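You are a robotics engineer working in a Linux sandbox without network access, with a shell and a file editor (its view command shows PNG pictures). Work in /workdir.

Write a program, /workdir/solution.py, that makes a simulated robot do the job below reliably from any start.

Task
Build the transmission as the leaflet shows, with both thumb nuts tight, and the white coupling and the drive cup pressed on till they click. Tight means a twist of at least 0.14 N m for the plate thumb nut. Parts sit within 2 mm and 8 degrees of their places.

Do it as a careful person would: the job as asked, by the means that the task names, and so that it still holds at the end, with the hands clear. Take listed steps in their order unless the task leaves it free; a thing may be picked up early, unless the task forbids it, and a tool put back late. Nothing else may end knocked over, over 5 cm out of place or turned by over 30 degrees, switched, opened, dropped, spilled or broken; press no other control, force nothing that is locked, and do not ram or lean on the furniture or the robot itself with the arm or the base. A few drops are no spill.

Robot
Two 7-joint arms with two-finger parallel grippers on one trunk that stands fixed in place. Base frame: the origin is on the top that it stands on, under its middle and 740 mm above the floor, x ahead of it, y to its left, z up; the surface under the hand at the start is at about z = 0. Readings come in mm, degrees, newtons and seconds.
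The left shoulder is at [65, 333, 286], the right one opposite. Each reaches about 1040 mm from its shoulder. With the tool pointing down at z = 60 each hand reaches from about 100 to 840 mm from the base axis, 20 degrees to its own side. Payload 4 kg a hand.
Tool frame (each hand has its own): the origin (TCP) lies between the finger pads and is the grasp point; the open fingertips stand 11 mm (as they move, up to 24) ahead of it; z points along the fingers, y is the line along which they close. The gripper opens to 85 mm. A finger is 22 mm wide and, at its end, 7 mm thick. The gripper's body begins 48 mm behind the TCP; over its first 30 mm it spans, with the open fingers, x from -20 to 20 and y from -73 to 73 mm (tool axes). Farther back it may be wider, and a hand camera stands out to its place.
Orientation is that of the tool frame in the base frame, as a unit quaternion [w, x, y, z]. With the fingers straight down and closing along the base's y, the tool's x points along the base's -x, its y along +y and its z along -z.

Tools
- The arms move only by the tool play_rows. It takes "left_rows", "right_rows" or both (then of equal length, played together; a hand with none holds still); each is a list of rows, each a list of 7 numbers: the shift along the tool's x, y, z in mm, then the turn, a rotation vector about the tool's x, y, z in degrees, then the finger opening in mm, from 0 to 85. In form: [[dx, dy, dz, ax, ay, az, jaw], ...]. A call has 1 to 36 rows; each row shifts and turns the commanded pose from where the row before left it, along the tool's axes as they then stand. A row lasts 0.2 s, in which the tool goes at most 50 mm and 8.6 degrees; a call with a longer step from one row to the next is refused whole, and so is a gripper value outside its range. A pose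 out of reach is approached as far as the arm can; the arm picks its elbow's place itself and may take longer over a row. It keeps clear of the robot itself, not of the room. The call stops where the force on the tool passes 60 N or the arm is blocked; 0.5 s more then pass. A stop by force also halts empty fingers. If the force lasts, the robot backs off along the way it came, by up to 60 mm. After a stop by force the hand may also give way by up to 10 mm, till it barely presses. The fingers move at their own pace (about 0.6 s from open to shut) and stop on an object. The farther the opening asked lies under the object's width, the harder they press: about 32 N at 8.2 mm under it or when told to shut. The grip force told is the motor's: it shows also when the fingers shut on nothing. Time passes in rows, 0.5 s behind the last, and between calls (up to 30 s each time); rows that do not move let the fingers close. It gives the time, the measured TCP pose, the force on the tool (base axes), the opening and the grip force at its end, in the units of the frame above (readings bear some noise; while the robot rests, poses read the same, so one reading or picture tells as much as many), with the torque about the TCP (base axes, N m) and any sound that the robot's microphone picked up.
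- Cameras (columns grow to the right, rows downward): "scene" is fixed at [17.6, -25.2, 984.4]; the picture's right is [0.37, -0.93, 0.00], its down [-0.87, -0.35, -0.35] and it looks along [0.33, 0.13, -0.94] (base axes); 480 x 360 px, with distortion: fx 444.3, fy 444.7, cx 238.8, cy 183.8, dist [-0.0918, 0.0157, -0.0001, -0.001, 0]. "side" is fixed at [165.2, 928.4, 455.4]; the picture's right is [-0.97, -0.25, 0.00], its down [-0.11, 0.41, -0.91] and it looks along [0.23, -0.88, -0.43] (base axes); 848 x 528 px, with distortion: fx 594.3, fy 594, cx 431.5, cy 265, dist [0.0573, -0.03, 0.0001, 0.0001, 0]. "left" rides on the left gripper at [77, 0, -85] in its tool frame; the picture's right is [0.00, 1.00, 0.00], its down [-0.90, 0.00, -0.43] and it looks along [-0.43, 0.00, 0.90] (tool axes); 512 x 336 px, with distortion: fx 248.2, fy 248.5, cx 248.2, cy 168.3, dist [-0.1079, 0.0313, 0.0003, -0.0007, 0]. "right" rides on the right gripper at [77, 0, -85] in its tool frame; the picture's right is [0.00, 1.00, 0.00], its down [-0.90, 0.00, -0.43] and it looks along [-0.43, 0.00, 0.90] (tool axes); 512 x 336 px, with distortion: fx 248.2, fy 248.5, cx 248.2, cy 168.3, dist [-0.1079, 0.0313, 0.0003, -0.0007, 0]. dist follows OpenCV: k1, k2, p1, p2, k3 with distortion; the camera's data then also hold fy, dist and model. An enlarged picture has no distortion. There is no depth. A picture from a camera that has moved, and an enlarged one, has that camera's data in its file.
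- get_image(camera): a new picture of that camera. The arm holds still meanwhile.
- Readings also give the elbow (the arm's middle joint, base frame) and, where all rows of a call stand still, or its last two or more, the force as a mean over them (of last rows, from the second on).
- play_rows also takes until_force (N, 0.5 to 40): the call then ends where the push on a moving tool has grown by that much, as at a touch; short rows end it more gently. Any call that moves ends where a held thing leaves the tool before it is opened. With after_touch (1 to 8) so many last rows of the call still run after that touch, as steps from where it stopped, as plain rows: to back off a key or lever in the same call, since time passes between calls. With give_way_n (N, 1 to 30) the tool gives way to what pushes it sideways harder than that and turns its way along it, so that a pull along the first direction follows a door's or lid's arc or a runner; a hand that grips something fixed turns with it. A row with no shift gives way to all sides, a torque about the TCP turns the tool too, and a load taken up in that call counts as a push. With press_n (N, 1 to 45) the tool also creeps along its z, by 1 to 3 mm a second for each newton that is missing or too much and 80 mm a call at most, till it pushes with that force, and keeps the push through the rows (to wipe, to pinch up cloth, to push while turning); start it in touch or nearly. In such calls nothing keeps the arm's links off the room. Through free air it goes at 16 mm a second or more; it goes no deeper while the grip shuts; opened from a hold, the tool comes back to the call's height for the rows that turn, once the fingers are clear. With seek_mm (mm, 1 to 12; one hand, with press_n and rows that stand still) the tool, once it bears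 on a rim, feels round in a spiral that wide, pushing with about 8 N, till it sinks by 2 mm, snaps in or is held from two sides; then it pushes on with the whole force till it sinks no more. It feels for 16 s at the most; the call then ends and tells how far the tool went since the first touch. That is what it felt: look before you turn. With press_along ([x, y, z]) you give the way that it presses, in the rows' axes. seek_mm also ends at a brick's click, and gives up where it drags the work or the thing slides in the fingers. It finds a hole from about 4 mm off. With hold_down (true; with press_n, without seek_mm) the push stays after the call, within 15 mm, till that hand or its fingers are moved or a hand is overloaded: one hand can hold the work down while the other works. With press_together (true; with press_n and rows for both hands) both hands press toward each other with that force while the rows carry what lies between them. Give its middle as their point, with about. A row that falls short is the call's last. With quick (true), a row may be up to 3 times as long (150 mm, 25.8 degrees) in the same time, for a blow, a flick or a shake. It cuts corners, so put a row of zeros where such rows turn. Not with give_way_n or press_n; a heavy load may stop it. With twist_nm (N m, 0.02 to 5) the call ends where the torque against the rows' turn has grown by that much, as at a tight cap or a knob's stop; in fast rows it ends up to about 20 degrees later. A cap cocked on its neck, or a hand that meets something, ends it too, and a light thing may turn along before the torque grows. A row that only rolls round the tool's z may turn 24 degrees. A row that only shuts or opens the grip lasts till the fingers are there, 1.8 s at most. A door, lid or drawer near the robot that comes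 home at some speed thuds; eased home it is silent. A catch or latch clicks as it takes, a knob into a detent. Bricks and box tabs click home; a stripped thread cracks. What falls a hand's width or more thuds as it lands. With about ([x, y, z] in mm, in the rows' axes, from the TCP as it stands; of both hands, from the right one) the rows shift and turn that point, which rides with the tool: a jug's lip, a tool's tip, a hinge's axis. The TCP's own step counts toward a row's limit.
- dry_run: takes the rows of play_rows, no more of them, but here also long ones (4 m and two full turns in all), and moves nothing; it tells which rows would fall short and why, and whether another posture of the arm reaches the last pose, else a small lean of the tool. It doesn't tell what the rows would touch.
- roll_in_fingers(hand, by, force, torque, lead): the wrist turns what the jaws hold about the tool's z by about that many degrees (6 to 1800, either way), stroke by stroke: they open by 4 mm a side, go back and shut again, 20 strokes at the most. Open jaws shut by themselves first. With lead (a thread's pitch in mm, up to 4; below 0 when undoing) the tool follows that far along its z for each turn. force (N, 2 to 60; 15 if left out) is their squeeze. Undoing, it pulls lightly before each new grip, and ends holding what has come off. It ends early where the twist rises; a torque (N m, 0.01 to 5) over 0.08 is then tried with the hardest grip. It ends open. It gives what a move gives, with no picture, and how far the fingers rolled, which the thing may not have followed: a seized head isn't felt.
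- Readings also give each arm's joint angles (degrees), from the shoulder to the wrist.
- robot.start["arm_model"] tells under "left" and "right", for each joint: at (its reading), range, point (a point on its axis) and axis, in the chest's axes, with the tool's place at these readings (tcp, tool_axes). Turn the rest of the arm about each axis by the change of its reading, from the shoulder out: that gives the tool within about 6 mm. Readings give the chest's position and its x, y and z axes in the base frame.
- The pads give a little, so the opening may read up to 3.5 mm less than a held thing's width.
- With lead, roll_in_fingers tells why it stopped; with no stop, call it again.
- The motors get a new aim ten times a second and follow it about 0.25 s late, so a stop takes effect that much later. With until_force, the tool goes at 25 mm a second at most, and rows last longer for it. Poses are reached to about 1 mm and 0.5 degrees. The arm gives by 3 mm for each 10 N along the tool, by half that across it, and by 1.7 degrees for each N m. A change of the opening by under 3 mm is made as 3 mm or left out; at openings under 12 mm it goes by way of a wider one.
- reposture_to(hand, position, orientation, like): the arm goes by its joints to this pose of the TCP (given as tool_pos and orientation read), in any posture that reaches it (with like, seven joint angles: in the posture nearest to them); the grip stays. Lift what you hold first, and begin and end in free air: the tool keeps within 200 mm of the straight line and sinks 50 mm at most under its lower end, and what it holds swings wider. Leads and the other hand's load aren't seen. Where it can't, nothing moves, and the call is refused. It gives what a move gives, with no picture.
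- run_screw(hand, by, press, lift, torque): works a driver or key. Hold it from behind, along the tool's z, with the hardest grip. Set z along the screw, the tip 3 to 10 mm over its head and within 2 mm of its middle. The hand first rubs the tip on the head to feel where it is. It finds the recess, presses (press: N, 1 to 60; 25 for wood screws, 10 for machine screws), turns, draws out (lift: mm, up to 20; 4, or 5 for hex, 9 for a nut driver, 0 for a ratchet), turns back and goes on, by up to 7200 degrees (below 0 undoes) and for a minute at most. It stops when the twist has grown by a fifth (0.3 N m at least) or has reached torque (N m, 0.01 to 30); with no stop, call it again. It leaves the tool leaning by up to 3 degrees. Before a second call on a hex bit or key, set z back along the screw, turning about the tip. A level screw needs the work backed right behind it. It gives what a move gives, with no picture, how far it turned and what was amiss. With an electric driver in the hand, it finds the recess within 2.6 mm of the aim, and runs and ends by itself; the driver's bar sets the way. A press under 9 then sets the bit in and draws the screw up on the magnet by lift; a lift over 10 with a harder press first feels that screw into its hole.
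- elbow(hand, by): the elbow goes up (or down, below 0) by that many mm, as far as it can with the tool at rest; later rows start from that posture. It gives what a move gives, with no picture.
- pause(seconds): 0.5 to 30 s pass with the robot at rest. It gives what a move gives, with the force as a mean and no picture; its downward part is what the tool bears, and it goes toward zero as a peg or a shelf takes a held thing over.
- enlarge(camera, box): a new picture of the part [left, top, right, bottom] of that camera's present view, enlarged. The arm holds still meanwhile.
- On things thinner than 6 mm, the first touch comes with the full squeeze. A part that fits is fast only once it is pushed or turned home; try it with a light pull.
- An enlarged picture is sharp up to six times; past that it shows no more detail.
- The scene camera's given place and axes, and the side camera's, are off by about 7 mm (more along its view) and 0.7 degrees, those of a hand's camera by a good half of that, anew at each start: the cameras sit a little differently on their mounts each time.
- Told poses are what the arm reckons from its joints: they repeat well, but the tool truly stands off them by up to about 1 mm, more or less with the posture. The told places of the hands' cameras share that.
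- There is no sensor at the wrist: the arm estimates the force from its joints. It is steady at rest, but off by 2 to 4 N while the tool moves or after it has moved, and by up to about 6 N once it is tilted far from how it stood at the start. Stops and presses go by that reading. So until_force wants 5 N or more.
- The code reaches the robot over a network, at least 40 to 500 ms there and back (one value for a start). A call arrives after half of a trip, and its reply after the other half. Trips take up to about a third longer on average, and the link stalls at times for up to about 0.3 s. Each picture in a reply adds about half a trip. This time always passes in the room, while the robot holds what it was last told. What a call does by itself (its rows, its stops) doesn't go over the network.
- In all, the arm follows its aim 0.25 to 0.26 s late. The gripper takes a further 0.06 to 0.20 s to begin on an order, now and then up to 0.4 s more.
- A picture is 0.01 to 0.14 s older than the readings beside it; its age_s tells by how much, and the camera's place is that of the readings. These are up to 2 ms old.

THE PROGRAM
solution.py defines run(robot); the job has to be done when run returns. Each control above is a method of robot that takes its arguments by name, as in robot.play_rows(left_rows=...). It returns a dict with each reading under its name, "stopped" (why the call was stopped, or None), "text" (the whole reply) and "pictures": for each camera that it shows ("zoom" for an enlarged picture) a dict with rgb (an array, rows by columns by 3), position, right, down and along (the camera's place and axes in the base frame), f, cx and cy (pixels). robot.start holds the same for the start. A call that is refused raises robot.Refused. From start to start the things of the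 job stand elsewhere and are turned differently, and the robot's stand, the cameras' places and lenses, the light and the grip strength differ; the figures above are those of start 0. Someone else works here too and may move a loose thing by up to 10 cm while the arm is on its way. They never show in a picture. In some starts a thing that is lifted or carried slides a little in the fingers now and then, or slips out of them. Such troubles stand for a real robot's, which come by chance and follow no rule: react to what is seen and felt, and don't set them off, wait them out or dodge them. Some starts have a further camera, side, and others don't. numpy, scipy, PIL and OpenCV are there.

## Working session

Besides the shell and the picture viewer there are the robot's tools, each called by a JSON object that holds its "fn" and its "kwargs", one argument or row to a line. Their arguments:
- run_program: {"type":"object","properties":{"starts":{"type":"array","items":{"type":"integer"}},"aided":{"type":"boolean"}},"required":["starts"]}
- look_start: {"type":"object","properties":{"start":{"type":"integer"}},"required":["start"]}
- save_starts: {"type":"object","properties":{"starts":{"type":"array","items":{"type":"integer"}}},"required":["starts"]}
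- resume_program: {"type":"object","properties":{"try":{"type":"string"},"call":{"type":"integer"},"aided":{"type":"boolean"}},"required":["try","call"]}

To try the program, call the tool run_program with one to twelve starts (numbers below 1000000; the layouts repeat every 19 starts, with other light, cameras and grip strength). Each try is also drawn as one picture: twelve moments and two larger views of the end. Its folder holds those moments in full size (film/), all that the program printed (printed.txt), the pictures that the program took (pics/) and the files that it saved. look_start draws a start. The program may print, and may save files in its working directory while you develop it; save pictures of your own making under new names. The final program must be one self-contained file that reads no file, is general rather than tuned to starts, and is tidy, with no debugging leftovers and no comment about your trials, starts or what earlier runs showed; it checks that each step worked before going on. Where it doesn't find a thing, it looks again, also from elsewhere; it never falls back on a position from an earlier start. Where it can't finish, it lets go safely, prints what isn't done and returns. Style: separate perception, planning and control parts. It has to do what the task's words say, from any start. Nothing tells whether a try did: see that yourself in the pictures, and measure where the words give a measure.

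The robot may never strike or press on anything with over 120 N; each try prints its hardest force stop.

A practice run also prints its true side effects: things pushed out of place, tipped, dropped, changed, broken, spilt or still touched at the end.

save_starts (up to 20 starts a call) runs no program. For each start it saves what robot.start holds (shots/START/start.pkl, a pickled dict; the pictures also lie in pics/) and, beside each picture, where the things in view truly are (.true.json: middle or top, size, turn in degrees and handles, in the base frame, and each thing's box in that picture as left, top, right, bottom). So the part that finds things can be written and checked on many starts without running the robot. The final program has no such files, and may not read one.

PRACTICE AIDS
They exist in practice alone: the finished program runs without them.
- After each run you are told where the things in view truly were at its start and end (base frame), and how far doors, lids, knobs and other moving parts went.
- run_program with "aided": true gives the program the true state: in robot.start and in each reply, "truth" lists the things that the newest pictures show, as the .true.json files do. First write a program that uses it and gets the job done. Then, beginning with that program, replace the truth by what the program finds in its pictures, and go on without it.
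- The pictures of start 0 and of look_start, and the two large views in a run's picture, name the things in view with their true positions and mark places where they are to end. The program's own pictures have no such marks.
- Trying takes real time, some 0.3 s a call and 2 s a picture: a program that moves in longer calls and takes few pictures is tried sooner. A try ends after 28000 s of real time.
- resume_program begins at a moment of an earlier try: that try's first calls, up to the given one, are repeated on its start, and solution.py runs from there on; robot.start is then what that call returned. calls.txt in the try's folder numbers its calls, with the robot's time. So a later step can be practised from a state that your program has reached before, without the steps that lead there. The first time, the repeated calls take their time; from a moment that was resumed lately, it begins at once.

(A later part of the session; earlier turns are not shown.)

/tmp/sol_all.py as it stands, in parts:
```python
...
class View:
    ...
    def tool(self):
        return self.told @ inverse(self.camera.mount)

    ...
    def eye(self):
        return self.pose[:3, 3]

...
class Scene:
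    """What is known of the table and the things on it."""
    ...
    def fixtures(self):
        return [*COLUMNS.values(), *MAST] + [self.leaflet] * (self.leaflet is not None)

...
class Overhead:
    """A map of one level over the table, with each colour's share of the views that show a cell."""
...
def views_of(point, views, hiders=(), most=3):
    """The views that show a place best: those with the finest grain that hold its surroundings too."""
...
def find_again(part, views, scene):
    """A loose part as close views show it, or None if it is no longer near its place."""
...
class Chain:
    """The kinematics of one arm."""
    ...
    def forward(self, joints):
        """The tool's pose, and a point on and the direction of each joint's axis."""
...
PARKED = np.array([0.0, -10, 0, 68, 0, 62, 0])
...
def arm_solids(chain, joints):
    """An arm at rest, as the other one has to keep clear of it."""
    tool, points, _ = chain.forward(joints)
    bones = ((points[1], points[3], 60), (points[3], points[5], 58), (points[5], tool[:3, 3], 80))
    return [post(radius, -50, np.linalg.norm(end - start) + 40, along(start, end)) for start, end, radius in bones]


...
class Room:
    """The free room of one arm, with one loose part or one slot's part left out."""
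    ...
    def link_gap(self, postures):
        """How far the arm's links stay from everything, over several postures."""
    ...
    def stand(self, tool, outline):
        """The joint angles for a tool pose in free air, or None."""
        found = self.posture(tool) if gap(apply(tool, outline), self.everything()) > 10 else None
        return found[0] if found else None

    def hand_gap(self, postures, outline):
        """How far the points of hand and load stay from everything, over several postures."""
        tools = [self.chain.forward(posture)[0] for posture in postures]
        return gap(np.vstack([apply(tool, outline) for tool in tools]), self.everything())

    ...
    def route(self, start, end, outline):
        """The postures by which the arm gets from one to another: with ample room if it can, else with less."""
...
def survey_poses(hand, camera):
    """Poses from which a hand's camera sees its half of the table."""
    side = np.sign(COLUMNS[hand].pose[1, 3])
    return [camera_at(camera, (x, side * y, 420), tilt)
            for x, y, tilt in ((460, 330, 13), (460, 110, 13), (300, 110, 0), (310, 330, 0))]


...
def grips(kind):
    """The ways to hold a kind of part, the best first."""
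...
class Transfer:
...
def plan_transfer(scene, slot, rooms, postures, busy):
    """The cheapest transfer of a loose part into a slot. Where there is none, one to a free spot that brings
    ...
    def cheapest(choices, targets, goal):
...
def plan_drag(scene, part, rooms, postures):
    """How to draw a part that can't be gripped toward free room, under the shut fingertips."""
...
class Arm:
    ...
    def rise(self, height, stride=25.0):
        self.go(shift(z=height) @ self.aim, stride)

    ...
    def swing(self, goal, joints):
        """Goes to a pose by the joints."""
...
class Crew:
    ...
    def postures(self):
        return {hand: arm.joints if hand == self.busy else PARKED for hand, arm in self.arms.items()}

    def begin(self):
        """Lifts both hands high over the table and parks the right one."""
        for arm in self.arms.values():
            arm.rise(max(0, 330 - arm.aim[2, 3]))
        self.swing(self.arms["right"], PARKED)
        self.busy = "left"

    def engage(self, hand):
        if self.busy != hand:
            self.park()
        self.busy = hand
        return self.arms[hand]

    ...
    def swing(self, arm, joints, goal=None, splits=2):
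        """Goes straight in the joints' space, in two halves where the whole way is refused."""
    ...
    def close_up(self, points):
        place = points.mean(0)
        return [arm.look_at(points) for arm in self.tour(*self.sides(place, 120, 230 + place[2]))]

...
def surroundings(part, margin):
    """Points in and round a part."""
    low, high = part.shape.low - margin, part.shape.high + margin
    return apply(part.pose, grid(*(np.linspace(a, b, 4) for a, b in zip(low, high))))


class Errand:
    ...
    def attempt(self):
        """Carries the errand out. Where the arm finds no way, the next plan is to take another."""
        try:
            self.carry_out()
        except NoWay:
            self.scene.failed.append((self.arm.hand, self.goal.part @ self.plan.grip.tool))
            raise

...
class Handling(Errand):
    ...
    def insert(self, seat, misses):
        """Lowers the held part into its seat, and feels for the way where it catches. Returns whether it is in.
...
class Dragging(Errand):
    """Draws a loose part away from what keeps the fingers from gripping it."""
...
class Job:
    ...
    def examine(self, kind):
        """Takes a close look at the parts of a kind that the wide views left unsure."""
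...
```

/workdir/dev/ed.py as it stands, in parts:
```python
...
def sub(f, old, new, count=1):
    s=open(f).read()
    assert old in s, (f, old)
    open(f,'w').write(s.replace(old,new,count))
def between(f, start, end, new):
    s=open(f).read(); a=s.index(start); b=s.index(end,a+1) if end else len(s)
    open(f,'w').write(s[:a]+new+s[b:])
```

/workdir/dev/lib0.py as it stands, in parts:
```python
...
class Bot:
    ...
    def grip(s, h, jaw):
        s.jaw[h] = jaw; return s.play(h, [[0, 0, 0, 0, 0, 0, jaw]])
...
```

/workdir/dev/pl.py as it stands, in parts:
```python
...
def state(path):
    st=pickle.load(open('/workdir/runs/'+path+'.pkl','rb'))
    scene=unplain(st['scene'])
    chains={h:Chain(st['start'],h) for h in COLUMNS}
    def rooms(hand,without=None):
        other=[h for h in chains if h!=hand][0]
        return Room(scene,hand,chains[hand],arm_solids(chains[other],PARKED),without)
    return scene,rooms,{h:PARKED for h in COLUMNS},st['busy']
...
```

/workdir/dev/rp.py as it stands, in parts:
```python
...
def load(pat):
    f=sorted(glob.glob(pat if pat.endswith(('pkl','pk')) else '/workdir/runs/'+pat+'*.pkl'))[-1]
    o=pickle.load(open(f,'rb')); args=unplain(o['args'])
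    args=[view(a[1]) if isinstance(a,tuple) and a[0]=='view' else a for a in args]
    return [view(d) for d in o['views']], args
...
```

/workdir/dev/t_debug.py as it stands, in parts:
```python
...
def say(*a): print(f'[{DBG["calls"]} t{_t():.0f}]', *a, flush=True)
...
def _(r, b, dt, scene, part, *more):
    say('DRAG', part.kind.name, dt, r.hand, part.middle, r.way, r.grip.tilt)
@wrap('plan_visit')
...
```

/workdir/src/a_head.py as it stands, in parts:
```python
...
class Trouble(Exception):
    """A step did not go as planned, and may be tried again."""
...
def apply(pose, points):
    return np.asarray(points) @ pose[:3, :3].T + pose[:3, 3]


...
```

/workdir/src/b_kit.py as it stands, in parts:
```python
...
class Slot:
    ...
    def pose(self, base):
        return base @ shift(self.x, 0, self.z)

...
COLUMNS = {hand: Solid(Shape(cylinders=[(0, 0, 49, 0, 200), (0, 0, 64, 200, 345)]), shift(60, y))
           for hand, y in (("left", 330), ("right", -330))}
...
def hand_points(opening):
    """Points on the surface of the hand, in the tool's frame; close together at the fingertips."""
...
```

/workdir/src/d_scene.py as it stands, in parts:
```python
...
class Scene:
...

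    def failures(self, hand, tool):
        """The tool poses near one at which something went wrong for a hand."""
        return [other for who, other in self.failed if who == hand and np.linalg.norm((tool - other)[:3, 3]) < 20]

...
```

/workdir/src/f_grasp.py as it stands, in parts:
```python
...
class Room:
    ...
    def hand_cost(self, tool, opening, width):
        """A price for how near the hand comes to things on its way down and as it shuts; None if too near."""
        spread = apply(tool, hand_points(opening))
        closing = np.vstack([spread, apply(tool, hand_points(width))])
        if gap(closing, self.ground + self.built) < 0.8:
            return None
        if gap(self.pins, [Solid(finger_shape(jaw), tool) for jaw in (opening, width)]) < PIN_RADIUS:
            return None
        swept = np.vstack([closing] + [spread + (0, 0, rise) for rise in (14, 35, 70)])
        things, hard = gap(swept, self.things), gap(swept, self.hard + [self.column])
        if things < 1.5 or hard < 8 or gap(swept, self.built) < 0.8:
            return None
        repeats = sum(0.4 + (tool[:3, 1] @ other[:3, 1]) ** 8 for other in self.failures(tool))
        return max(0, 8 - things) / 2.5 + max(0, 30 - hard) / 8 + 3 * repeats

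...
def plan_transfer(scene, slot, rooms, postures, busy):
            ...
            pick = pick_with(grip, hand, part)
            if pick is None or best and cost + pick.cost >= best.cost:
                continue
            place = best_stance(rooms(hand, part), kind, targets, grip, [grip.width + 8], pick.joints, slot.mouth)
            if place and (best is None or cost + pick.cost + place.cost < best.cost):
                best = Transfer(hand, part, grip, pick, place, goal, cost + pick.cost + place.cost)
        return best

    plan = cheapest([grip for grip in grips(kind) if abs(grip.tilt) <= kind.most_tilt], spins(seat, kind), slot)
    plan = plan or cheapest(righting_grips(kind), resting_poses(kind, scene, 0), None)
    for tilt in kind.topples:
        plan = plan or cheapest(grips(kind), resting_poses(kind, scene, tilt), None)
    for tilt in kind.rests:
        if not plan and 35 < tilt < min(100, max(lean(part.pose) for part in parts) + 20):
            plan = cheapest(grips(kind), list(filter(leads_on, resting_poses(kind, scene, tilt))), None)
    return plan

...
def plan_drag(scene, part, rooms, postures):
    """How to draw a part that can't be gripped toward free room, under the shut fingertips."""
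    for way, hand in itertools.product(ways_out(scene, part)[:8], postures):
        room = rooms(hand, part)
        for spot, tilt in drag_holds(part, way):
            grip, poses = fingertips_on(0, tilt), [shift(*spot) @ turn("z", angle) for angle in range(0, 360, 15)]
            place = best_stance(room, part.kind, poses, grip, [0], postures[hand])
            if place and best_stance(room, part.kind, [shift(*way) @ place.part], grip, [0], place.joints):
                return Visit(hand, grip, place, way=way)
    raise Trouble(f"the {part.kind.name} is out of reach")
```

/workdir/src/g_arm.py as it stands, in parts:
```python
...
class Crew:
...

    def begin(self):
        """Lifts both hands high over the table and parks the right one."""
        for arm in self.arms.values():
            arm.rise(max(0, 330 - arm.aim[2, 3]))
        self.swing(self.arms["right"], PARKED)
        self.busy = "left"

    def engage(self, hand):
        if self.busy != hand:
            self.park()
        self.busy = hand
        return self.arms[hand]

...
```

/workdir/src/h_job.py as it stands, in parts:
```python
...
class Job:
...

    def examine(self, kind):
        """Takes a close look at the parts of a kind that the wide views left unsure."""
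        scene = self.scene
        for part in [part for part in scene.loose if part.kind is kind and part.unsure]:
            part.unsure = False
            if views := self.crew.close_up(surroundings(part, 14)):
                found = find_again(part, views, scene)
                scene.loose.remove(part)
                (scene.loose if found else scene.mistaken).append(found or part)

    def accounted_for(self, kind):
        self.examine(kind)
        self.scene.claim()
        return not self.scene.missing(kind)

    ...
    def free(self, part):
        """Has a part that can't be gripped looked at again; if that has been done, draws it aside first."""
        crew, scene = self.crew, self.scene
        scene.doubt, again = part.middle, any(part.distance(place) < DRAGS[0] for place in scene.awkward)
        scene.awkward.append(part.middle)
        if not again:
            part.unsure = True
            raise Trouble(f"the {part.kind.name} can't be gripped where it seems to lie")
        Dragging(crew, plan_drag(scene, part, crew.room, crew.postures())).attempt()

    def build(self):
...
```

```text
                                                                                                                                                                                                                                                                                                                                                                                                                                                                                                                                                                                                                                                                                                                                                                                                                                                                                                                                                                                                                                                                                                                                                                                                                                                                                                                      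                                                                                                                                                                                                                                                                                                                                                                                                                                                                                                                                                                                                                                                                                                                                                                                                                                                                                                                                                                                                                                                                                                                                                                                                                                                       
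TROUBLES 0 [] cpu 105

start 122: the program ran to its end; ended at 1452 s after 636 calls; force stops 0; side effects: none; picture: runs/028_start122/film.png
truly, at the start (base frame, mm): transmission base middle [288.0, 34.0, 35.0], turned -90.0 degrees; sealed bearing middle [246.0, 325.0, 18.0], turned -90.0 degrees; sealed bearing middle [246.0, 269.0, 18.0], turned -90.0 degrees; sealed bearing middle [246.0, 213.0, 18.0], turned -90.0 degrees; sealed bearing middle [194.0, 325.0, 18.0], turned -90.0 degrees; sealed bearing middle [194.0, 269.0, 18.0], turned -90.0 degrees; sealed bearing middle [194.0, 213.0, 18.0], turned -90.0 degrees; small gear middle [439.0, 327.0, 28.0], turned 67.0 degrees; idler gear middle [340.0, 229.0, 31.0], turned -127.0 degrees; large gear middle [147.0, 91.0, 28.0], turned -153.0 degrees; pillar sleeve middle [245.0, 403.0, 8.0], turned 4.0 degrees; pillar sleeve middle [205.0, 132.0, 16.0], turned -134.0 degrees; upper plate middle [348.0, -201.0, 19.0], turned -90.0 degrees; plate thumb nut middle [405.0, 1.0, 7.0], turned -54.0 degrees; plate thumb nut middle [142.0, 1.0, 7.0], turned -84.0 degrees; motor coupling middle [269.0, -117.0, 15.0], turned 69.0 degrees
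truly, at the end (base frame, mm): transmission base middle [288.0, 34.0, 35.0], turned -90.0 degrees; sealed bearing middle [288.0, 45.0, 24.0], turned -121.0 degrees; sealed bearing middle [288.0, 45.0, 62.0], turned -106.0 degrees; sealed bearing middle [288.0, 73.0, 62.0], turned -66.0 degrees; sealed bearing middle [288.0, 5.0, 62.0], turned -119.0 degrees; sealed bearing middle [288.0, 73.0, 24.0], turned -150.0 degrees; sealed bearing middle [288.0, 5.0, 24.0], turned -105.0 degrees; small gear middle [288.0, 73.0, 46.0], turned 24.0 degrees; idler gear middle [288.0, 45.0, 42.0], turned -157.0 degrees; large gear middle [288.0, 5.0, 46.0], turned -139.0 degrees; pillar sleeve middle [288.0, -40.0, 39.0], turned 175.0 degrees; pillar sleeve middle [288.0, 108.0, 39.0], turned -149.0 degrees; upper plate middle [288.0, 34.0, 59.0], turned -90.0 degrees; plate thumb nut middle [288.0, 108.0, 69.0], turned 157.0 degrees; plate thumb nut middle [288.0, -40.0, 69.0], turned 124.0 degrees; motor coupling middle [288.0, 73.0, 74.0], turned 82.0 degrees
                                                                                                                                                                                                                                                                                                                                                                                                                                                                                                                                                                                                                                                                                                                                                                                                                                                                                                                                                                                                                                                                                                                                                                                                                                                                                                                                                                                  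                                                                                                                                                                                                                                                                                                                                                                                                                                                                                                                                                                                                                                                                                                                                                                                                                                                                                                                                                                                                                                                                                                                                
TROUBLES 1 ['491:thumb nut at the axle end:the thumb nut has been moved'] cpu 98

start 123: the program ran to its end; ended at 1154 s after 604 calls; force stops 0; side effects: none; picture: runs/028_start123/film.png
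truly, at the start (base frame, mm): transmission base middle [341.0, 0.0, 35.0], turned -89.0 degrees; sealed bearing middle [280.0, 287.0, 18.0], turned -88.0 degrees; sealed bearing middle [281.0, 231.0, 18.0], turned -88.0 degrees; sealed bearing middle [283.0, 175.0, 18.0], turned -88.0 degrees; sealed bearing middle [228.0, 285.0, 18.0], turned -88.0 degrees; sealed bearing middle [229.0, 229.0, 18.0], turned -88.0 degrees; sealed bearing middle [231.0, 173.0, 18.0], turned -88.0 degrees; small gear middle [212.0, 140.0, 18.0], turned 92.0 degrees; idler gear middle [198.0, -75.0, 24.0], turned -56.0 degrees; large gear middle [241.0, 41.0, 28.0], turned 102.0 degrees; pillar sleeve middle [261.0, 326.0, 23.0], turned 87.0 degrees; pillar sleeve middle [316.0, 176.0, 23.0], turned 92.0 degrees; upper plate middle [399.0, -236.0, 19.0], turned -88.0 degrees; plate thumb nut middle [447.0, -32.0, 7.0], turned 72.0 degrees; plate thumb nut middle [137.0, -159.0, 7.0], turned 123.0 degrees; motor coupling middle [82.0, -214.0, 8.0], turned -8.0 degrees
truly, at the end (base frame, mm): transmission base middle [341.0, 0.0, 35.0], turned -89.0 degrees; sealed bearing middle [340.0, 39.0, 24.0], turned -104.0 degrees; sealed bearing middle [341.0, 11.0, 62.0], turned -105.0 degrees; sealed bearing middle [341.0, 39.0, 62.0], turned -103.0 degrees; sealed bearing middle [341.0, 11.0, 24.0], turned -104.0 degrees; sealed bearing middle [341.0, -29.0, 24.0], turned -120.0 degrees; sealed bearing middle [342.0, -29.0, 62.0], turned -120.0 degrees; small gear middle [340.0, 39.0, 46.0], turned 55.0 degrees; idler gear middle [341.0, 11.0, 42.0], turned -71.0 degrees; large gear middle [342.0, -29.0, 46.0], turned 87.0 degrees; pillar sleeve middle [339.0, 74.0, 39.0], turned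 72.0 degrees; pillar sleeve middle [342.0, -74.0, 39.0], turned 92.0 degrees; upper plate middle [341.0, 0.0, 59.0], turned -89.0 degrees; plate thumb nut middle [339.0, 74.0, 69.0], turned -81.0 degrees; plate thumb nut middle [342.0, -74.0, 69.0], turned -10.0 degrees; motor coupling middle [340.0, 39.0, 74.0], turned 51.0 degrees
                                                                                                                                                                                                                                                                                                                                                                                                                                                                                                                                                                                                                                                                                                                                                                                                                                                                                                                                                                                                                                                                                                                                                                                                                                                                                                                                                                                                                                                                                                                                                                                                                                                                                                                                                                                                                                                                                                                                                                                                                                                                                                                                                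                                                                                                                                                                                                                                                                                                                                                                                                                             
TROUBLES 0 [] cpu 109
```

```bash
cd /workdir/runs; grep -c "transmission is built" 028_*/printed.txt | tr '\n' ' '; echo; grep -c snap 028_*/printed.txt | tr '\n' ' '; echo; sed -n '1,3p' 028_start116/printed.txt | cut -c1-1100; grep -n -A14 "small gear misfit" 028_start116/printed.txt | cut -c1-260; ls 028_start116/state0*|head -12
```

```text
028_start112/printed.txt:1 028_start113/printed.txt:1 028_start114/printed.txt:1 028_start115/printed.txt:1 028_start116/printed.txt:0 028_start117/printed.txt:1 028_start118/printed.txt:1 028_start119/printed.txt:1 028_start120/printed.txt:1 028_start121/printed.txt:1 028_start122/printed.txt:1 028_start123/printed.txt:1 
028_start112/printed.txt:2 028_start113/printed.txt:2 028_start114/printed.txt:2 028_start115/printed.txt:2 028_start116/printed.txt:0 028_start117/printed.txt:2 028_start118/printed.txt:2 028_start119/printed.txt:2 028_start120/printed.txt:2 028_start121/printed.txt:2 028_start122/printed.txt:2 028_start123/printed.txt:2 
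[55 t78]   cal d001 6 [283.95  23.36  -0.  ] lean 0.0 hd -99.2 [-1.86 -4.19 -4.43  0.32  0.37 -0.09] mount [ 76.91  -0.05 -84.15] bias [ 0.69 -1.19 -0.02]
[68 t118]   cal d002 6 [282.7   23.58   0.  ] lean 0.0 hd -99.2 [ 3.46 -3.4   2.63  0.1  -0.03 -0.04] mount [ 76.88  -0.04 -85.03] bias [-0.93 -0.62 -0.  ]
[68 t118]   over d003 40.1s 28 views; missing [] new upper plate [ 348. -202.   19.] L0 s0.89 ; bearing [244. 325.  17.] L0 s0.73 ; bearing [192. 269.  17.] L0 s0.73 ; bearing [192. 325.  17.] L0 s0.71 ; bearing [192. 213.  17.] L0 s0.71 ; bearing [244. 269.  17.] L0 s0.70 ; thumb nut [ 175. -262.   14.] L0 s0.70 ; bearing [244. 213.  17.] L0 s0.68 ; thumb nut [187. -61.   6.] L0 s0.63 ; sleeve [135. 136.  15.] L0 s0.63 ; sleeve [304. 358.  23.] L0 s0.61 ; drive cup [ 268. -237.   17.] L0 s0.59 ; large gear [ 65. 173.  28.] L0 s0.58 ; small gear [231. 399.  28.] L0 s0.58 ; coupling [396. -11.   7.] L0 s0.45 ; idler gear [143. 635.  16.] L127 s0.38 ;
43:[185 t285]   slot d035 0.1s small gear misfit [0.73 0.22 0.58] s0.45 
44-[186 t287] NO PLAN idler gear 284.1s
45-idler gear: the idler gear can't be gripped where it seems to lie
46-[204 t337]   base d036 0.2s [284.14  23.24   0.64] lean 0.2 hd -99.3 moved [0.23 0.1  0.16] s0.76
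47-[204 t337]   over d037 0.5s 12 views; missing [] new 
48-[204 t337] NO PLAN idler gear 308.4s
49-idler gear: the idler gear is out of reach
50-[221 t388]   base d038 0.2s [283.91  23.24   0.29] lean 0.1 hd -99.3 moved [-0.23 -0.   -0.35] s0.79
51-[221 t388]   over d039 0.6s 12 views; missing [] new 
52-[221 t388] NO PLAN idler gear 300.5s
53-idler gear: the idler gear is out of reach
54-[238 t439]   base d040 0.2s [284.1   23.18   0.43] lean 0.1 hd -99.2 moved [ 0.19 -0.06  0.14] s0.83
55-[238 t439]   over d041 0.5s 12 views; missing [] new 
56-[238 t439] NO PLAN idler gear 297.5s
57-idler gear: the idler gear is out of reach
028_start116/state0068.pkl
028_start116/state0098.pkl
028_start116/state0127.pkl
028_start116/state0156.pkl
028_start116/state0185.pkl
028_start116/state0186.pkl
028_start116/state0204.pkl
028_start116/state0221.pkl
028_start116/state0238.pkl
028_start116/state0255.pkl
028_start116/state0272.pkl
028_start116/state0289.pkl
```

View /workdir/runs/028_start116/pics/000_scene.png

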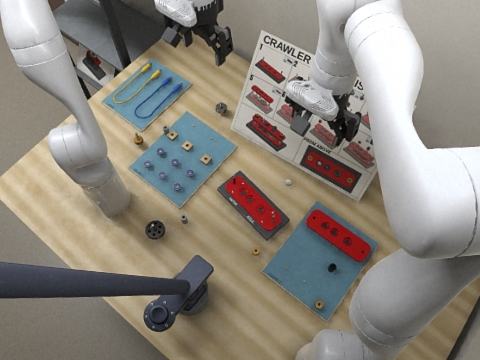

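```bash
cd /workdir/dev; export OMP_NUM_THREADS=1 OPENBLAS_NUM_THREADS=1; tr -s ' ' < ../runs/028_start116/log.txt | head -14 | cut -c1-130; cat > /tmp/w12.py <<'E'
import sys; sys.path.insert(0,'/workdir/dev')
from rp import *
views,(scene,*_)=load('028_start116/d003_over')
print(scene.right,scene.left,scene.far,scene.leaflet.pose[:3,3],scene.leaflet.shape.boxes)
print([v.eye.round() for v in views[::4]])
ch=Overhead(views,scene.fixtures(),14)
pal=np.array([(200,160,90),(0,160,160),(255,0,0),(0,0,255),(200,200,0),(128,128,128),(0,0,0),(255,255,255),(255,0,255)],np.uint8)
im=pal[ch.shares.argmax(0)]; im[~ch.seen]=40
im=cv2.resize(im[::-1,::-1],None,fx=1.5,fy=1.5,interpolation=cv2.INTER_NEAREST)
a=[v for p in ((143,635,16),(466,284,24)) for v in views_of(np.array(p,float),views)[:2]]
print(len(a))
top=np.hstack([cv2.resize(v.rgb,(384,252)) for v in a])
W=max(top.shape[1],im.shape[1]); pad=lambda x:np.pad(x,((0,0),(0,W-x.shape[1]),(0,0)))
cv2.imwrite('/tmp/a.png',np.vstack([pad(top),pad(im)])[...,::-1])
E
python3 /tmp/w12.py
```

```text
1 t1.3 play_rows left [ 0. -0. 0. 0. -0. -0.] 85.0 {} -> [386.2 250.7 343.8] F[0. 0.1 0. ] M[-0.02 0. -0.01] w85.3 {}
2 t2.0 play_rows right [-0. 0. 0. 0. 0. -0.] 85.0 {} -> [372.4 -53.4 340.7] F[ 0.4 -0.3 -0.1] M[0.03 0.06 0.01] w85.3 {}
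3 t9.7 reposture_to right {} -> [ 521.5 -328.5 712. ] F[-0.2 0.7 0.2] M[-0.05 -0.01 -0.03] w85.3 {}
4 t10.4 play_rows left [0. 0. 0. 0. 0. 0.] 85.0 {} -> [386.1 250.8 343.8] F[-0.1 0. -0.1] M[-0.01 -0.02 -0.01] w85.3 {}
5 t20.4 reposture_to left {} -> [402.8 109.2 320.1] F[ 0. -0.5 -0.2] M[-0.09 0. -0.23] w85.3 {}
10 t22.7 play_rows left [-177.03 -0.15 -38.29 -0.06 -12.99 0.06] 85.0 {} -> [222.3 109.3 335. ] F[0.3 0.2 0.2] M[-0.14 0.1 -0.05] 
15 t25.2 reposture_to left {} -> [295. 206. 398.2] F[ 0.1 -0.1 -0.4] M[ 0.03 -0.13 0.06] w85.3 {}
16 t27.4 reposture_to left {} -> [232.7 329.6 334.4] F[-0.1 0. 0. ] M[-0.1 0. -0.05] w85.3 {}
21 t30.8 reposture_to left {} -> [522.2 329.3 712.4] F[-1.1 -0.1 2.4] M[-0.15 0.27 -0.21] w85.3 {}
22 t31.6 play_rows right [0. 0. 0. 0. 0. 0.] 85.0 {} -> [ 521.5 -328.5 712.1] F[-0.3 0.9 0.3] M[-0.07 -0.01 -0.07] w85.3 {}
23 t34.1 reposture_to right {} -> [ 404.4 -330.7 320.2] F[-0.2 0.2 -0.6] M[ 0.08 -0.04 0.05] w85.3 {}
28 t37.5 reposture_to right {} -> [ 403.6 -110. 321.2] F[ 0.9 -0.8 -0.5] M[0.15 0.11 0.02] w85.3 {}
33 t39.9 play_rows right [-176.79 0.02 -38.17 0.06 -13.11 0. ] 85.0 {} -> [ 222.6 -110.6 336.3] F[ 0.7 0. -0.1] M[ 0.1 0.16 -0.13]
38 t42.3 reposture_to right {} -> [ 329.5 -180.1 395.9] F[-0.5 -0.6 -0.2] M[ 0.02 0.04 -0.06] w85.3 {}
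-572.0 640.0 656.0 [449.4  18.    0. ] [(array([   0. , -218.6,  -20. ]), array([250. , 218.6, 305. ]))]
[array([460., 105., 417.]), array([300., 105., 416.]), array([311., 325., 416.]), array([ 466., -330.,  423.]), array([ 465., -109.,  424.]), array([ 306., -110.,  422.]), array([ 316., -329.,  422.])]
2
```

View /tmp/a.png

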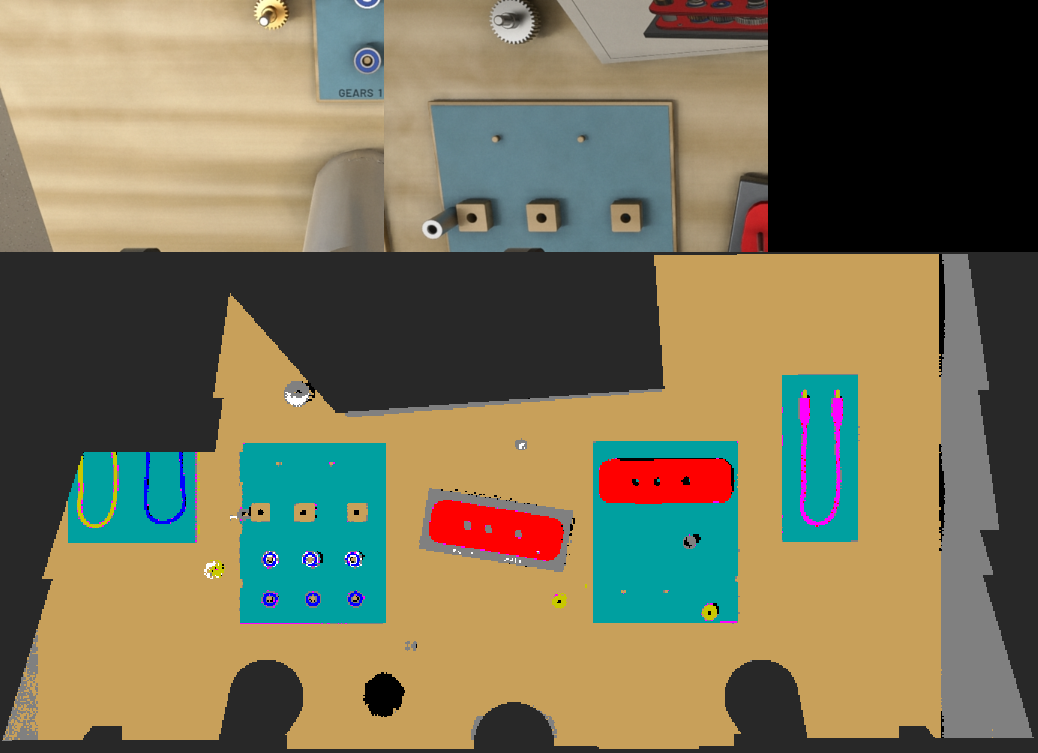

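```bash
cd /workdir/dev; export OMP_NUM_THREADS=1 OPENBLAS_NUM_THREADS=1; grep -h -o "over d003 [0-9.]*s [0-9]* views" ../runs/02[1-8]*/printed.txt | awk '{print $4}' | sort | uniq -c; grep -h " cal d" ../runs/028*/printed.txt | awk '{print $5}' | sort | uniq -c; cat > /tmp/w13.py <<'E'
import sys; sys.path.insert(0,'/workdir/dev')
from rp import *
from multiprocessing import Pool
def one(f):
    st=pickle.load(open(f,'rb')); start=st.get('start',st)
    chains={h:Chain(start,h) for h in COLUMNS}
    class Cm: mount=MOUNT
    room=Room(Scene(),'left',chains['left'],arm_solids(chains['right'],PARKED))
    ch=chains['left']; j=ch.zero; tool=ch.forward(j)[0]; out=hand_points(85)[::4]
    pose=survey_poses('left',Cm)[0]; goal=room.stand(pose,out); t=time.time()
    try: r=len(room.route(j,goal,out))
    except NoWay: r='NOWAY'
    return f[-24:],j.round(),tool[:3,3].round(),goal.round(),r,round(time.time()-t),round(room.link_gap([j])),round(room.hand_gap([j],out))
MOUNT=load('028_start116/d003_over')[0][0].camera.mount
if __name__=='__main__':
    with Pool(2) as p:
        for r in p.imap(one,[sorted(glob.glob(d+'/state*'))[0] for d in sorted(glob.glob('/workdir/runs/028_*'))]): print(*r)
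E
python3 /tmp/w13.py
```

```text
      1 28
     30 32
     24 6
8_start112/state0073.pkl [ -9.  17. -39.  98.  11.  69. 147.] [419. 189. 268.] [ -0.  -4.   0. 109.  -0.  61.   0.] 1 0 20 60
8_start113/state0073.pkl [-30.  28. -60.  90.  25.  76. 147.] [476. 262. 275.] [ -0.  -4.   0. 109.  -0.  61.   0.] 1 0 -58 60
8_start114/state0074.pkl [  24.   27.   59.   85.  -23.   81. -144.] [497. 435. 296.] [ -0.  -4.   0. 109.  -0.  61.   0.] 1 0 -59 -78
8_start115/state0074.pkl [  20.   23.   40.   94.  -16.   68. -156.] [492. 394. 244.] [ -0.  -4.   0. 109.  -0.  61.   0.] 2 0 -18 -37
8_start116/state0068.pkl [123. -26.  80.  98.  26.  87. 135.] [386. 251. 344.] [ -0.  -4.   0. 109.  -0.  61.   0.] NOWAY 0 -101 60
8_start117/state0073.pkl [   9.   21.   46.   83.  -15.   82. -143.] [467. 494. 323.] [ -0.  -4.   0. 109.  -0.  61.   0.] 1 0 -119 -138
8_start118/state0073.pkl [-40.  29. -70.  91.  28.  79. 147.] [460. 289. 293.] [ -0.  -4.   0. 109.  -0.  61.   0.] 1 0 -88 60
8_start119/state0073.pkl [ 17.  25. -24.  83.  10.  74. 139.] [452.  82. 272.] [ -0.  -4.   0. 109.  -0.  61.   0.] 1 0 54 60
8_start120/state0073.pkl [-35.  30. -82.  97.  30.  80. 128.] [409. 211. 292.] [ -0.  -4.   0. 109.  -0.  61.   0.] 1 0 -82 60
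8_start121/state0073.pkl [ 19.  36. -22.  53.  13.  93. 143.] [540.  64. 338.] [ -0.  -4.   0. 109.  -0.  61.   0.] 1 0 26 23
8_start122/state0073.pkl [-32.  40. -74.  84.  38.  85. 138.] [512. 265. 277.] [ -0.  -4.   0. 109.  -0.  61.   0.] 1 0 -102 51
8_start123/state0073.pkl [ -3.  22. -40.  94.  15.  69. 140.] [435. 150. 258.] [ -0.  -4.   0. 109.  -0.  61.   0.] 1 0 32 60
```

```bash
cd /workdir/dev; export OMP_NUM_THREADS=1 OPENBLAS_NUM_THREADS=1; cat > /tmp/w13.py <<'E'
import sys; sys.path.insert(0,'/workdir/dev')
from rp import *
from multiprocessing import Pool
def one(f):
    start=pickle.load(open(f,'rb'))
    chains={h:Chain(start,h) for h in COLUMNS}
    class Cm: mount=MOUNT
    room=Room(Scene(),'left',chains['left'],arm_solids(chains['right'],PARKED))
    ch=chains['left']; j=ch.zero; tool=ch.forward(j)[0]; out=hand_points(85)[::4]; R=[]
    for pose in survey_poses('left',Cm):
        goal=room.stand(pose,out)
        try: R.append(len(room.route(j,goal,out)))
        except NoWay: R.append(0)
    return f.split('/')[-2],int(f.split('/')[-2])%19,j.round(),tool[:3,3].round(),R,chains['right'].zero.round()
MOUNT=load('028_start116/d003_over')[0][0].camera.mount
if __name__=='__main__':
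    with Pool(2) as p:
        rs=list(p.imap(one,sorted(glob.glob('/workdir/shots/*/start.pkl'))))
    for r in rs:
        if 0 in r[4] or r[1] in (2,): print(*r)
    print(len(rs))
E
python3 /tmp/w13.py
```

```text
13 13 [123. -34.  73. 102.  33.  89. 127.] [376. 264. 326.] [0, 1, 1, 2] [ 29.  13. -13.  85.   3.  83. 138.]
2 2 [-40.  27. -67.  94.  26.  76. 149.] [457. 295. 282.] [1, 1, 1, 1] [ 38.  17.  -6.  85.   2.  78. 135.]
500 6 [123. -35.  74. 103.  33.  88. 126.] [377. 262. 321.] [0, 1, 1, 2] [ 22.  11. -19.  87.   4.  82. 138.]
502 8 [137. -50.  82.  97.  49.  92. 123.] [468. 276. 266.] [0, 0, 0, 0] [ 14.  25. -28.  82.  12.  76. 137.]
515 2 [-56.  34. -94.  89.  34.  93. 143.] [429. 335. 345.] [1, 1, 1, 1] [ 36.  17.  -8.  86.   2.  77. 135.]
534 2 [120. -40.  76.  94.  39.  95. 137.] [426. 338. 336.] [2, 1, 1, 2] [  8.  22. -33.  81.  12.  80. 140.]
553 2 [-50.  37. -88.  95.  38.  85. 138.] [442. 316. 289.] [1, 1, 1, 1] [  8.  23. -33.  83.  13.  78. 139.]
557 6 [124. -33.  73.  99.  32.  92. 127.] [379. 259. 344.] [0, 1, 1, 2] [  1.  20. -38.  82.  13.  82. 141.]
6 6 [133. -49.  80.  97.  48.  92. 125.] [458. 292. 274.] [0, 0, 0, 0] [  2.  22. -38.  83.  14.  79. 139.]
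79
```

```bash
cd /workdir/dev; export OMP_NUM_THREADS=1 OPENBLAS_NUM_THREADS=1; cat > /tmp/w14.py <<'E'
import sys; sys.path.insert(0,'/workdir/dev')
from rp import *
edge={}
for d in glob.glob('/workdir/runs/02[1-8]_*'):
    f=sorted(glob.glob(d+'/state*'))
    if f: s=pickle.load(open(f[0],'rb'))['scene'][1]; edge[int(d.split('start')[-1])%19]=(s['left'],s['right'])
rows=[]
for f in sorted(glob.glob('/workdir/shots/*/start.pkl')):
    start=pickle.load(open(f,'rb')); n=int(f.split('/')[-2])
    for h,sg in (('left',1),('right',-1)):
        ch=Chain(start,h); out=hand_points(85)[::4]
        P=[ch.forward(j) for j in np.linspace(ch.zero,PARKED,25)]
        z=[apply(p[0],out)[:,2].min() for p in P]
        y=[max((sg*apply(p[0],out)[:,1]).max(),(sg*p[1][3:,1]).max()+54) for p in P]
        x=[apply(p[0],out)[:,0].max() for p in P]
        rows.append((n,h,round(z[0]-min(z)),round(y[0]),round(max(y)),round(max(y)-max(y[0],abs(edge.get(n%19,(430,430))[sg<0]))),round(max(x))))
for k in (2,5,6): print(sorted(rows,key=lambda r:-r[k])[:5])
E
python3 /tmp/w14.py
```

```text
[(515, 'left', 1, 583, 583, -57, 588), (0, 'left', 0, 428, 468, -214, 593), (0, 'right', 0, 302, 402, -120, 578), (1, 'left', 0, 463, 490, -150, 614), (1, 'right', 0, 320, 401, -169, 580)]
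[(502, 'left', 0, 594, 643, 5, 535), (6, 'left', 0, 606, 644, 4, 535), (518, 'right', 0, 603, 603, -19, 602), (534, 'left', 0, 610, 618, -22, 535), (545, 'left', 0, 644, 651, -37, 535)]
[(14, 'left', 0, 270, 413, -75, 648), (546, 'left', 0, 289, 413, -75, 643), (527, 'left', 0, 300, 413, -75, 640), (5, 'left', 0, 340, 413, -177, 638), (539, 'left', 0, 321, 413, -125, 635)]
```

```bash
cd /workdir/dev; export OMP_NUM_THREADS=1 OPENBLAS_NUM_THREADS=1; python3 - <<'E'
from ed import *
between(G,'    def begin(self):','    def engage(self','''    def begin(self):
        """Lifts both hands high over the table and parks them."""
        for arm in self.arms.values():
            arm.rise(max(0, 330 - arm.aim[2, 3]))
        for arm in reversed(self.arms.values()):
            self.swing(arm, PARKED)

''')
sub(D,'''    def failures(self, hand, tool):''','''    def discard(self, part):
        """Drops a guess that has come to nothing, so that the part is sought anew."""
        self.loose.remove(part)
        self.mistaken.append(part)

    def failures(self, hand, tool):''')
between(H,'    def examine(self, kind):','    def accounted_for','''    def examine(self, kind):
        """Takes a close look at the parts of a kind that the wide views left unsure."""
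        scene = self.scene
        for part in [part for part in scene.loose if part.kind is kind and part.unsure]:
            views = self.crew.close_up(surroundings(part, 14))
            if found := views and find_again(part, views, scene):
                scene.loose[scene.loose.index(part)] = found
            else:
                scene.discard(part)

''')
sub(H,'''        Dragging(crew, plan_drag(scene, part, crew.room, crew.postures())).attempt()
''','''        if (plan := plan_drag(scene, part, crew.room, crew.postures())) is None:
            scene.discard(part)
            raise Trouble(f"the {part.kind.name} is out of reach")
        Dragging(crew, plan).attempt()
''')
sub(F,'''    raise Trouble(f"the {part.kind.name} is out of reach")
''','''    return None
''')
sub(F,'''toward free room, under the shut fingertips."""''','''toward free room, under the shut fingertips; or None."""''')
sub(F,'''    plan = cheapest([grip for grip in grips(kind) if abs''','''    if not any(itertools.starmap(pick_with, itertools.product(grips(kind), postures, parts))):
        return None
    plan = cheapest([grip for grip in grips(kind) if abs''')
sub(T,"    say('DRAG', part.kind.name, dt, r.hand, part.middle, r.way, r.grip.tilt)","    say('DRAG', part.kind.name, dt, r and (r.hand, part.middle, r.way, r.grip.tilt))")
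E
grep -n "eq=False" -A1 ../src/a_head.py | head; cat > /tmp/w15.py <<'E'
import sys; sys.path.insert(0,'/workdir/dev')
from pl import *
scene,rooms,post_,busy=state('028_start116/state0185')
slot=[s for s in scene.slots if not s.done][0]; t=time.time()
print(plan_transfer(scene,slot,rooms,post_,busy),time.time()-t)
E
python3 /tmp/w15.py; grep -h "PLAN" ../runs/028*/printed.txt | sed -E 's/.*PLAN (.*) ([0-9.]+)s.*/\2 \1/' | sort -rn | sed -n 17,26p
```

```text
198:@dataclass(eq=False)
199-class Solid:
None 3.1705780029296875
147.8 sleeve at the axle end
109.8 thumb nut at the axle end
104.6 small gear
29.7 upper motor bearing
23.2 small gear
15.4 sleeve at the axle end
15.3 upper idler bearing
15.3 large gear
12.4 upper axle bearing
11.7 small gear
```

```bash
cd /workdir/runs; for s in 114 119 117; do echo == $s; grep -E "PLAN|DRAG|over d|^[a-z].*: |again" 028_start$s/printed.txt | grep -B2 -A5 -E "^[a-z]" | cut -c1-170 | sed -E 's/ hd [-0-9.]+//' | head -48; done
```

```text
== 114
[133 t282] PLAN lower axle bearing 1.0s right from [294.5  319.47  18.01] lean 0 tilt 0 w 22 open 38 cost 0.9 
[138 t290]   again bearing d020 0.1s [296.07 317.35  14.14] lean 0.0 moved [ 1.58 -2.12 -0.38] s0.84 
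lower axle bearing: the bearing has slipped out of the fingers
[162 t327] PLAN small gear 9.3s left from [529.29 352.17  28.09] lean 0 tilt -5 w 7.5 open 23.5 cost 5.1 
[168 t350]   again small gear d028 0.1s [528.92 350.99  -0.06] lean 0.1 moved [-0.32 -1.17 -0.15] s0.57 
[193 t388] PLAN idler gear 5.0s left from [176.57 470.09  24.01] lean 0 tilt -22 w 7.5 open 23.5 cost 4.9 
[198 t403]   again idler gear d036 0.1s [176.93 468.77   0.04] lean 0.1 moved [ 0.41 -1.34  0.03] s0.64 
idler gear: the left arm was stopped: stopped (left hand): the held thing left the tool; the commanded pose is now the measured one
[224 t443]   over d039 4.2s 12 views; missing [] new idler gear [330. 456.  24.] L0 s0.35 ;
[224 t443] PLAN idler gear 0.7s left from [330.34 455.75  24.04] lean 0 tilt 0 w 7.5 open 23.5 cost 0.9 
[229 t457]   again idler gear d040 0.8s [314.37 444.62  17.78] lean 91.7 moved [ 0.74  6.07 -6.97] s0.59 
idler gear: the idler gear lies otherwise than it seemed
[230 t460] PLAN idler gear 5.9s left from [331.08 461.82  17.06] lean 92 tilt 50 w 31 open 47 cost 11.6 
[235 t473]   again idler gear d041 0.8s [315.32 443.62  17.04] lean 91.0 moved [ 0.7  -0.75 -0.43] s0.51 
[259 t517] PLAN large gear 1.3s left from [374.38 227.65  35.5 ] lean 0 tilt 0 w 7.5 open 23.5 cost 0.1 
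[264 t527]   again large gear d049 0.1s [374.58 226.91   7.02] lean 0.2 moved [ 0.27 -0.67 -0.48] s0.60 
[289 t564] PLAN sleeve at the motor end 0.7s right from [203.8  227.95  22.71] lean 0 tilt 0 w 15.5 open 31.5 cost 1.5 
--
[465 t870] PLAN thumb nut at the motor end 1.8s left from [202.71 -17.36   6.36] lean 0 tilt 0 w 20 open 36 cost 0.0 
[470 t878]   again thumb nut d105 0.2s [203.66 -18.18  -0.02] lean 0.1 moved [ 0.95 -0.83  0.12] s0.59 
thumb nut at the motor end: the left arm was stopped: stopped in row 5 (left hand): the held thing left the tool; the commanded pose is now the measured one
[495 t918]   over d108 1.3s 12 views; missing [] new thumb nut [244.  -4.   6.] L0 s0.51 ;
[495 t918] PLAN thumb nut at the motor end 2.9s left from [244.29  -4.29   6.12] lean 0 tilt 0 w 20 open 36 cost 0.0 
[500 t931]   again thumb nut d109 0.2s [244.2   -4.48  13.09] lean 178.1 moved [-0.2  -0.    0.47] s0.54 
thumb nut at the motor end: the thumb nut lies otherwise than it seemed
[501 t933] PLAN thumb nut at the motor end 2.1s left from [181.47  86.2    6.73] lean 0 tilt 5 w 20 open 36 cost 2.0 
[506 t940]   again thumb nut d110 0.2s [182.39  85.08  -0.11] lean 0.0 moved [ 0.92 -1.11 -0.33] s0.56 
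[545 t1156] PLAN thumb nut at the axle end 109.8s left from [244.09  -4.29   6.59] lean 178 tilt 140 w 20 open 36 cost 14.9 RELAY
[550 t1194]   again thumb nut d120 0.6s [244.28  -4.41  13.28] lean 178.5 moved [ 0.02 -0.17  0.19] s0.55 
[571 t1248]   again thumb nut d124 0.9s [179.96  73.79   9.83] lean 90.0 moved [ 0.11  0.29 -0.05] s0.58 
--
[635 t1526] PLAN drive cup 0.9s right from [ 318.13 -187.32   18.15] lean 0 tilt 0 w 18 open 34 cost 1.4 
[640 t1535]   again drive cup d139 0.2s [ 317.41 -187.39    7.55] lean 0.1 moved [-0.74 -0.05 -0.1 ] s0.61 
drive cup: the right arm was stopped: stopped in row 6 (right hand): the held thing left the tool; the commanded pose is now the measured one
[664 t1578]   over d141 1.4s 12 views; missing [] new drive cup [ 317. -187.   17.] L0 s0.58 ;
[664 t1578] PLAN drive cup 1.0s right from [ 317.3  -187.29   16.95] lean 0 tilt 0 w 18 open 34 cost 1.4 
[669 t1590]   again drive cup d142 0.2s [ 317.53 -187.48    7.17] lean 0.1 moved [ 0.21 -0.17  0.73] s0.55 
[704 t1640] PLAN coupling 1.4s right from [239.78  47.8    7.04] lean 0 tilt 0 w 16 open 32 cost 0.1 
[709 t1648]   again coupling d152 0.3s [242.19  45.25   0.12] lean 0.1 moved [ 2.4  -2.56  0.03] s0.70 
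== 119
[221 t461] PLAN idler gear 0.7s left from [402.06 319.51  31.23] lean 0 tilt 0 w 7.5 open 23.5 cost 1.5 
[228 t480]   again idler gear d042 0.1s [400.95 318.85   7.05] lean 0.1 moved [-1.05 -0.66 -0.17] s0.56 
idler gear: the idler gear has been moved
[249 t508]   over d044 3.1s 12 views; missing [] new idler gear [361. 256.  25.] L53 s0.50 ;
[256 t533]   again idler gear d045 1.2s [362.38 274.86  10.95] lean 52.4 moved [ 0.31 -0.15  0.61] s0.41 
[256 t533] PLAN idler gear 0.8s left from [361.13 255.9   25.6 ] lean 52 tilt 0 w 7.5 open 23.5 cost 1.5 
[261 t543]   again idler gear d046 0.8s [362.57 274.44  10.35] lean 51.1 moved [ 0.18 -0.09 -0.18] s0.47 
[285 t576] PLAN large gear 1.4s left from [198.87 -86.58  27.5 ] lean 0 tilt 0 w 7.5 open 23.5 cost 0.0 
[290 t584]   again large gear d054 0.1s [196.98 -86.2   -0.01] lean 0.1 moved [-1.88  0.4   0.49] s0.57 
large gear: the left arm was stopped: stopped (left hand): the held thing left the tool; the commanded pose is now the measured one
[319 t626]   over d058 4.8s 12 views; missing [] new large gear [467. -35.  24.] L36 s0.59 ;
[326 t665]   again large gear d059 1.4s [449.96 -36.22   2.41] lean 36.6 moved [-0.02  0.02  0.47] s0.52 
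[326 t665] PLAN large gear 15.3s left from [466.62 -35.14  24.89] lean 37 tilt -30 w 7.5 open 23.5 cost 6.5 
[331 t689]   again large gear d060 0.9s [449.51 -36.12   2.6 ] lean 36.5 moved [-0.5   0.34  0.21] s0.53 
[355 t724] PLAN sleeve at the motor end 0.4s left from [492.2  306.9   15.59] lean 0 tilt 0 w 15.5 open 31.5 cost 0.0 
[360 t734]   again sleeve d068 0.0s [491.74 306.95   0.08] lean 0.1 moved [-0.49  0.06 -0.01] s0.74 
sleeve at the motor end: the left arm was stopped: stopped (left hand): the held thing left the tool; the commanded pose is now the measured one
[386 t773]   over d071 9.9s 12 views; missing [] new sleeve [513. 266.   8.] L89 s0.32 ;
[395 t820]   again sleeve d072 0.7s [520.11 279.91   7.85] lean 89.8 moved [-2.96  2.57  0.14] s0.51 
[395 t820] PLAN sleeve at the motor end 0.3s left from [200.91  23.17  15.54] lean 0 tilt 0 w 15.5 open 31.5 cost 0.3 
[400 t828]   again sleeve d073 0.1s [201.88  23.68   0.12] lean 0.1 moved [1.   0.53 0.08] s0.73 
[424 t862] PLAN sleeve at the axle end 5.5s left from [509.92 268.24   7.9 ] lean 90 tilt 75 w 15.5 open 31.5 cost 15.5 
[429 t882]   again sleeve d081 0.5s [520.18 279.7    7.83] lean 90.1 moved [ 0.07 -0.21 -0.11] s0.58 
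sleeve at the axle end: the left arm was stopped: stopped (left hand): the held thing left the tool; the commanded pose is now the measured one
[455 t919]   over d085 17.3s 12 views; missing [] new sleeve [414.  87.   8.] L99 s0.22 ;
[462 t959]   again sleeve d086 0.7s [397.65  93.96   7.89] lean 90.1 moved [-1.37  5.44 -0.21] s0.61 
[462 t959] PLAN sleeve at the axle end 9.0s right from [413.11  92.81   7.85] lean 90 tilt -50 w 15.5 open 31.5 cost 12.5 
[468 t986]   again sleeve d087 1.1s [399.71  93.39   7.61] lean 89.8 moved [ 2.07 -0.49 -0.19] s0.53 
[493 t1026] PLAN upper plate 0.1s right from [ 399.28 -252.1    19.54] lean 0 tilt 0 w 56 open 72 cost 0.8 
--
[580 t1150] PLAN upper axle bearing 2.6s right from [282.04 164.64  17.58] lean 0 tilt 0 w 22 open 38 cost 0.9 
[585 t1158]   again bearing d119 0.1s [283.88 164.4   13.97] lean 0.0 moved [ 1.84 -0.24 -0.11] s0.83 
upper axle bearing: the right arm was stopped: stopped in row 5 (right hand): the held thing left the tool; the commanded pose is now the measured one
[609 t1195]   over d122 0.9s 12 views; missing [] new bearing [252. 164.  11.] L0 s0.60 ;
[609 t1195] PLAN upper axle bearing 0.8s right from [252.06 163.52  10.56] lean 0 tilt 0 w 22 open 38 cost 1.7 
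[614 t1207]   again bearing d123 0.1s [251.91 163.71   7.01] lean 0.1 moved [-0.16  0.19 -0.05] s0.63 
[638 t1237] PLAN thumb nut at the motor end 1.4s right from [434.25  31.12   6.38] lean 0 tilt 0 w 20 open 36 cost 0.2 
[643 t1247]   again thumb nut d131 0.3s [434.55  31.72   0.08] lean 0.1 moved [0.3  0.61 0.19] s0.55 
thumb nut at the motor end: the right arm was stopped: stopped (right hand): the held thing left the tool; the commanded pose is now the measured one
[669 t1285]   over d135 27.9s 12 views; missing [] new thumb nut [344. -24.  69.] L1 s0.45 ;
[676 t1336]   again thumb nut d136 0.5s [344.42 -24.27  63.44] lean 1.5 moved [ 0.19 -0.17  0.87] s0.56 
[676 t1336] PLAN thumb nut at the motor end 1.5s right from [344.29 -24.16  69.94] lean 1 tilt 0 w 20 open 36 cost 0.1 
[681 t1344]   again thumb nut d137 0.3s [344.31 -24.11  63.13] lean 1.5 moved [-0.11  0.16 -0.31] s0.57 
[720 t1568] PLAN thumb nut at the axle end 0.5s left from [ 242.   -310.08   13.41] lean 0 tilt 0 w 20 open 36 cost 1.5 
== 117
[337 t586]   again sleeve d070 0.5s [199.82  25.19   8.05] lean 90.5 moved [0.11 0.64 0.02] s0.57 
[362 t620] NO PLAN upper plate 0.7s
upper plate: the upper plate can't be gripped where it seems to lie
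[369 t645]   again upper plate d078 0.3s [ 346.79 -101.03   15.02] lean 0.5 moved [ 0.35 -0.16  0.1 ] s0.84 
[385 t666]   over d079 1.5s 12 views; missing [] new 
[385 t666] PLAN upper plate 0.1s right from [ 346.74 -100.95   19.25] lean 0 tilt 0 w 56 open 72 cost 0.1 
[390 t672]   again upper plate d080 0.2s [ 346.86 -100.8    14.9 ] lean 0.1 moved [ 0.12  0.16 -0.35] s0.84 
[414 t698] PLAN upper motor bearing 29.7s right from [169.07 296.5   18.21] lean 0 tilt -15 w 22 open 38 cost 4.9 RELAY
```

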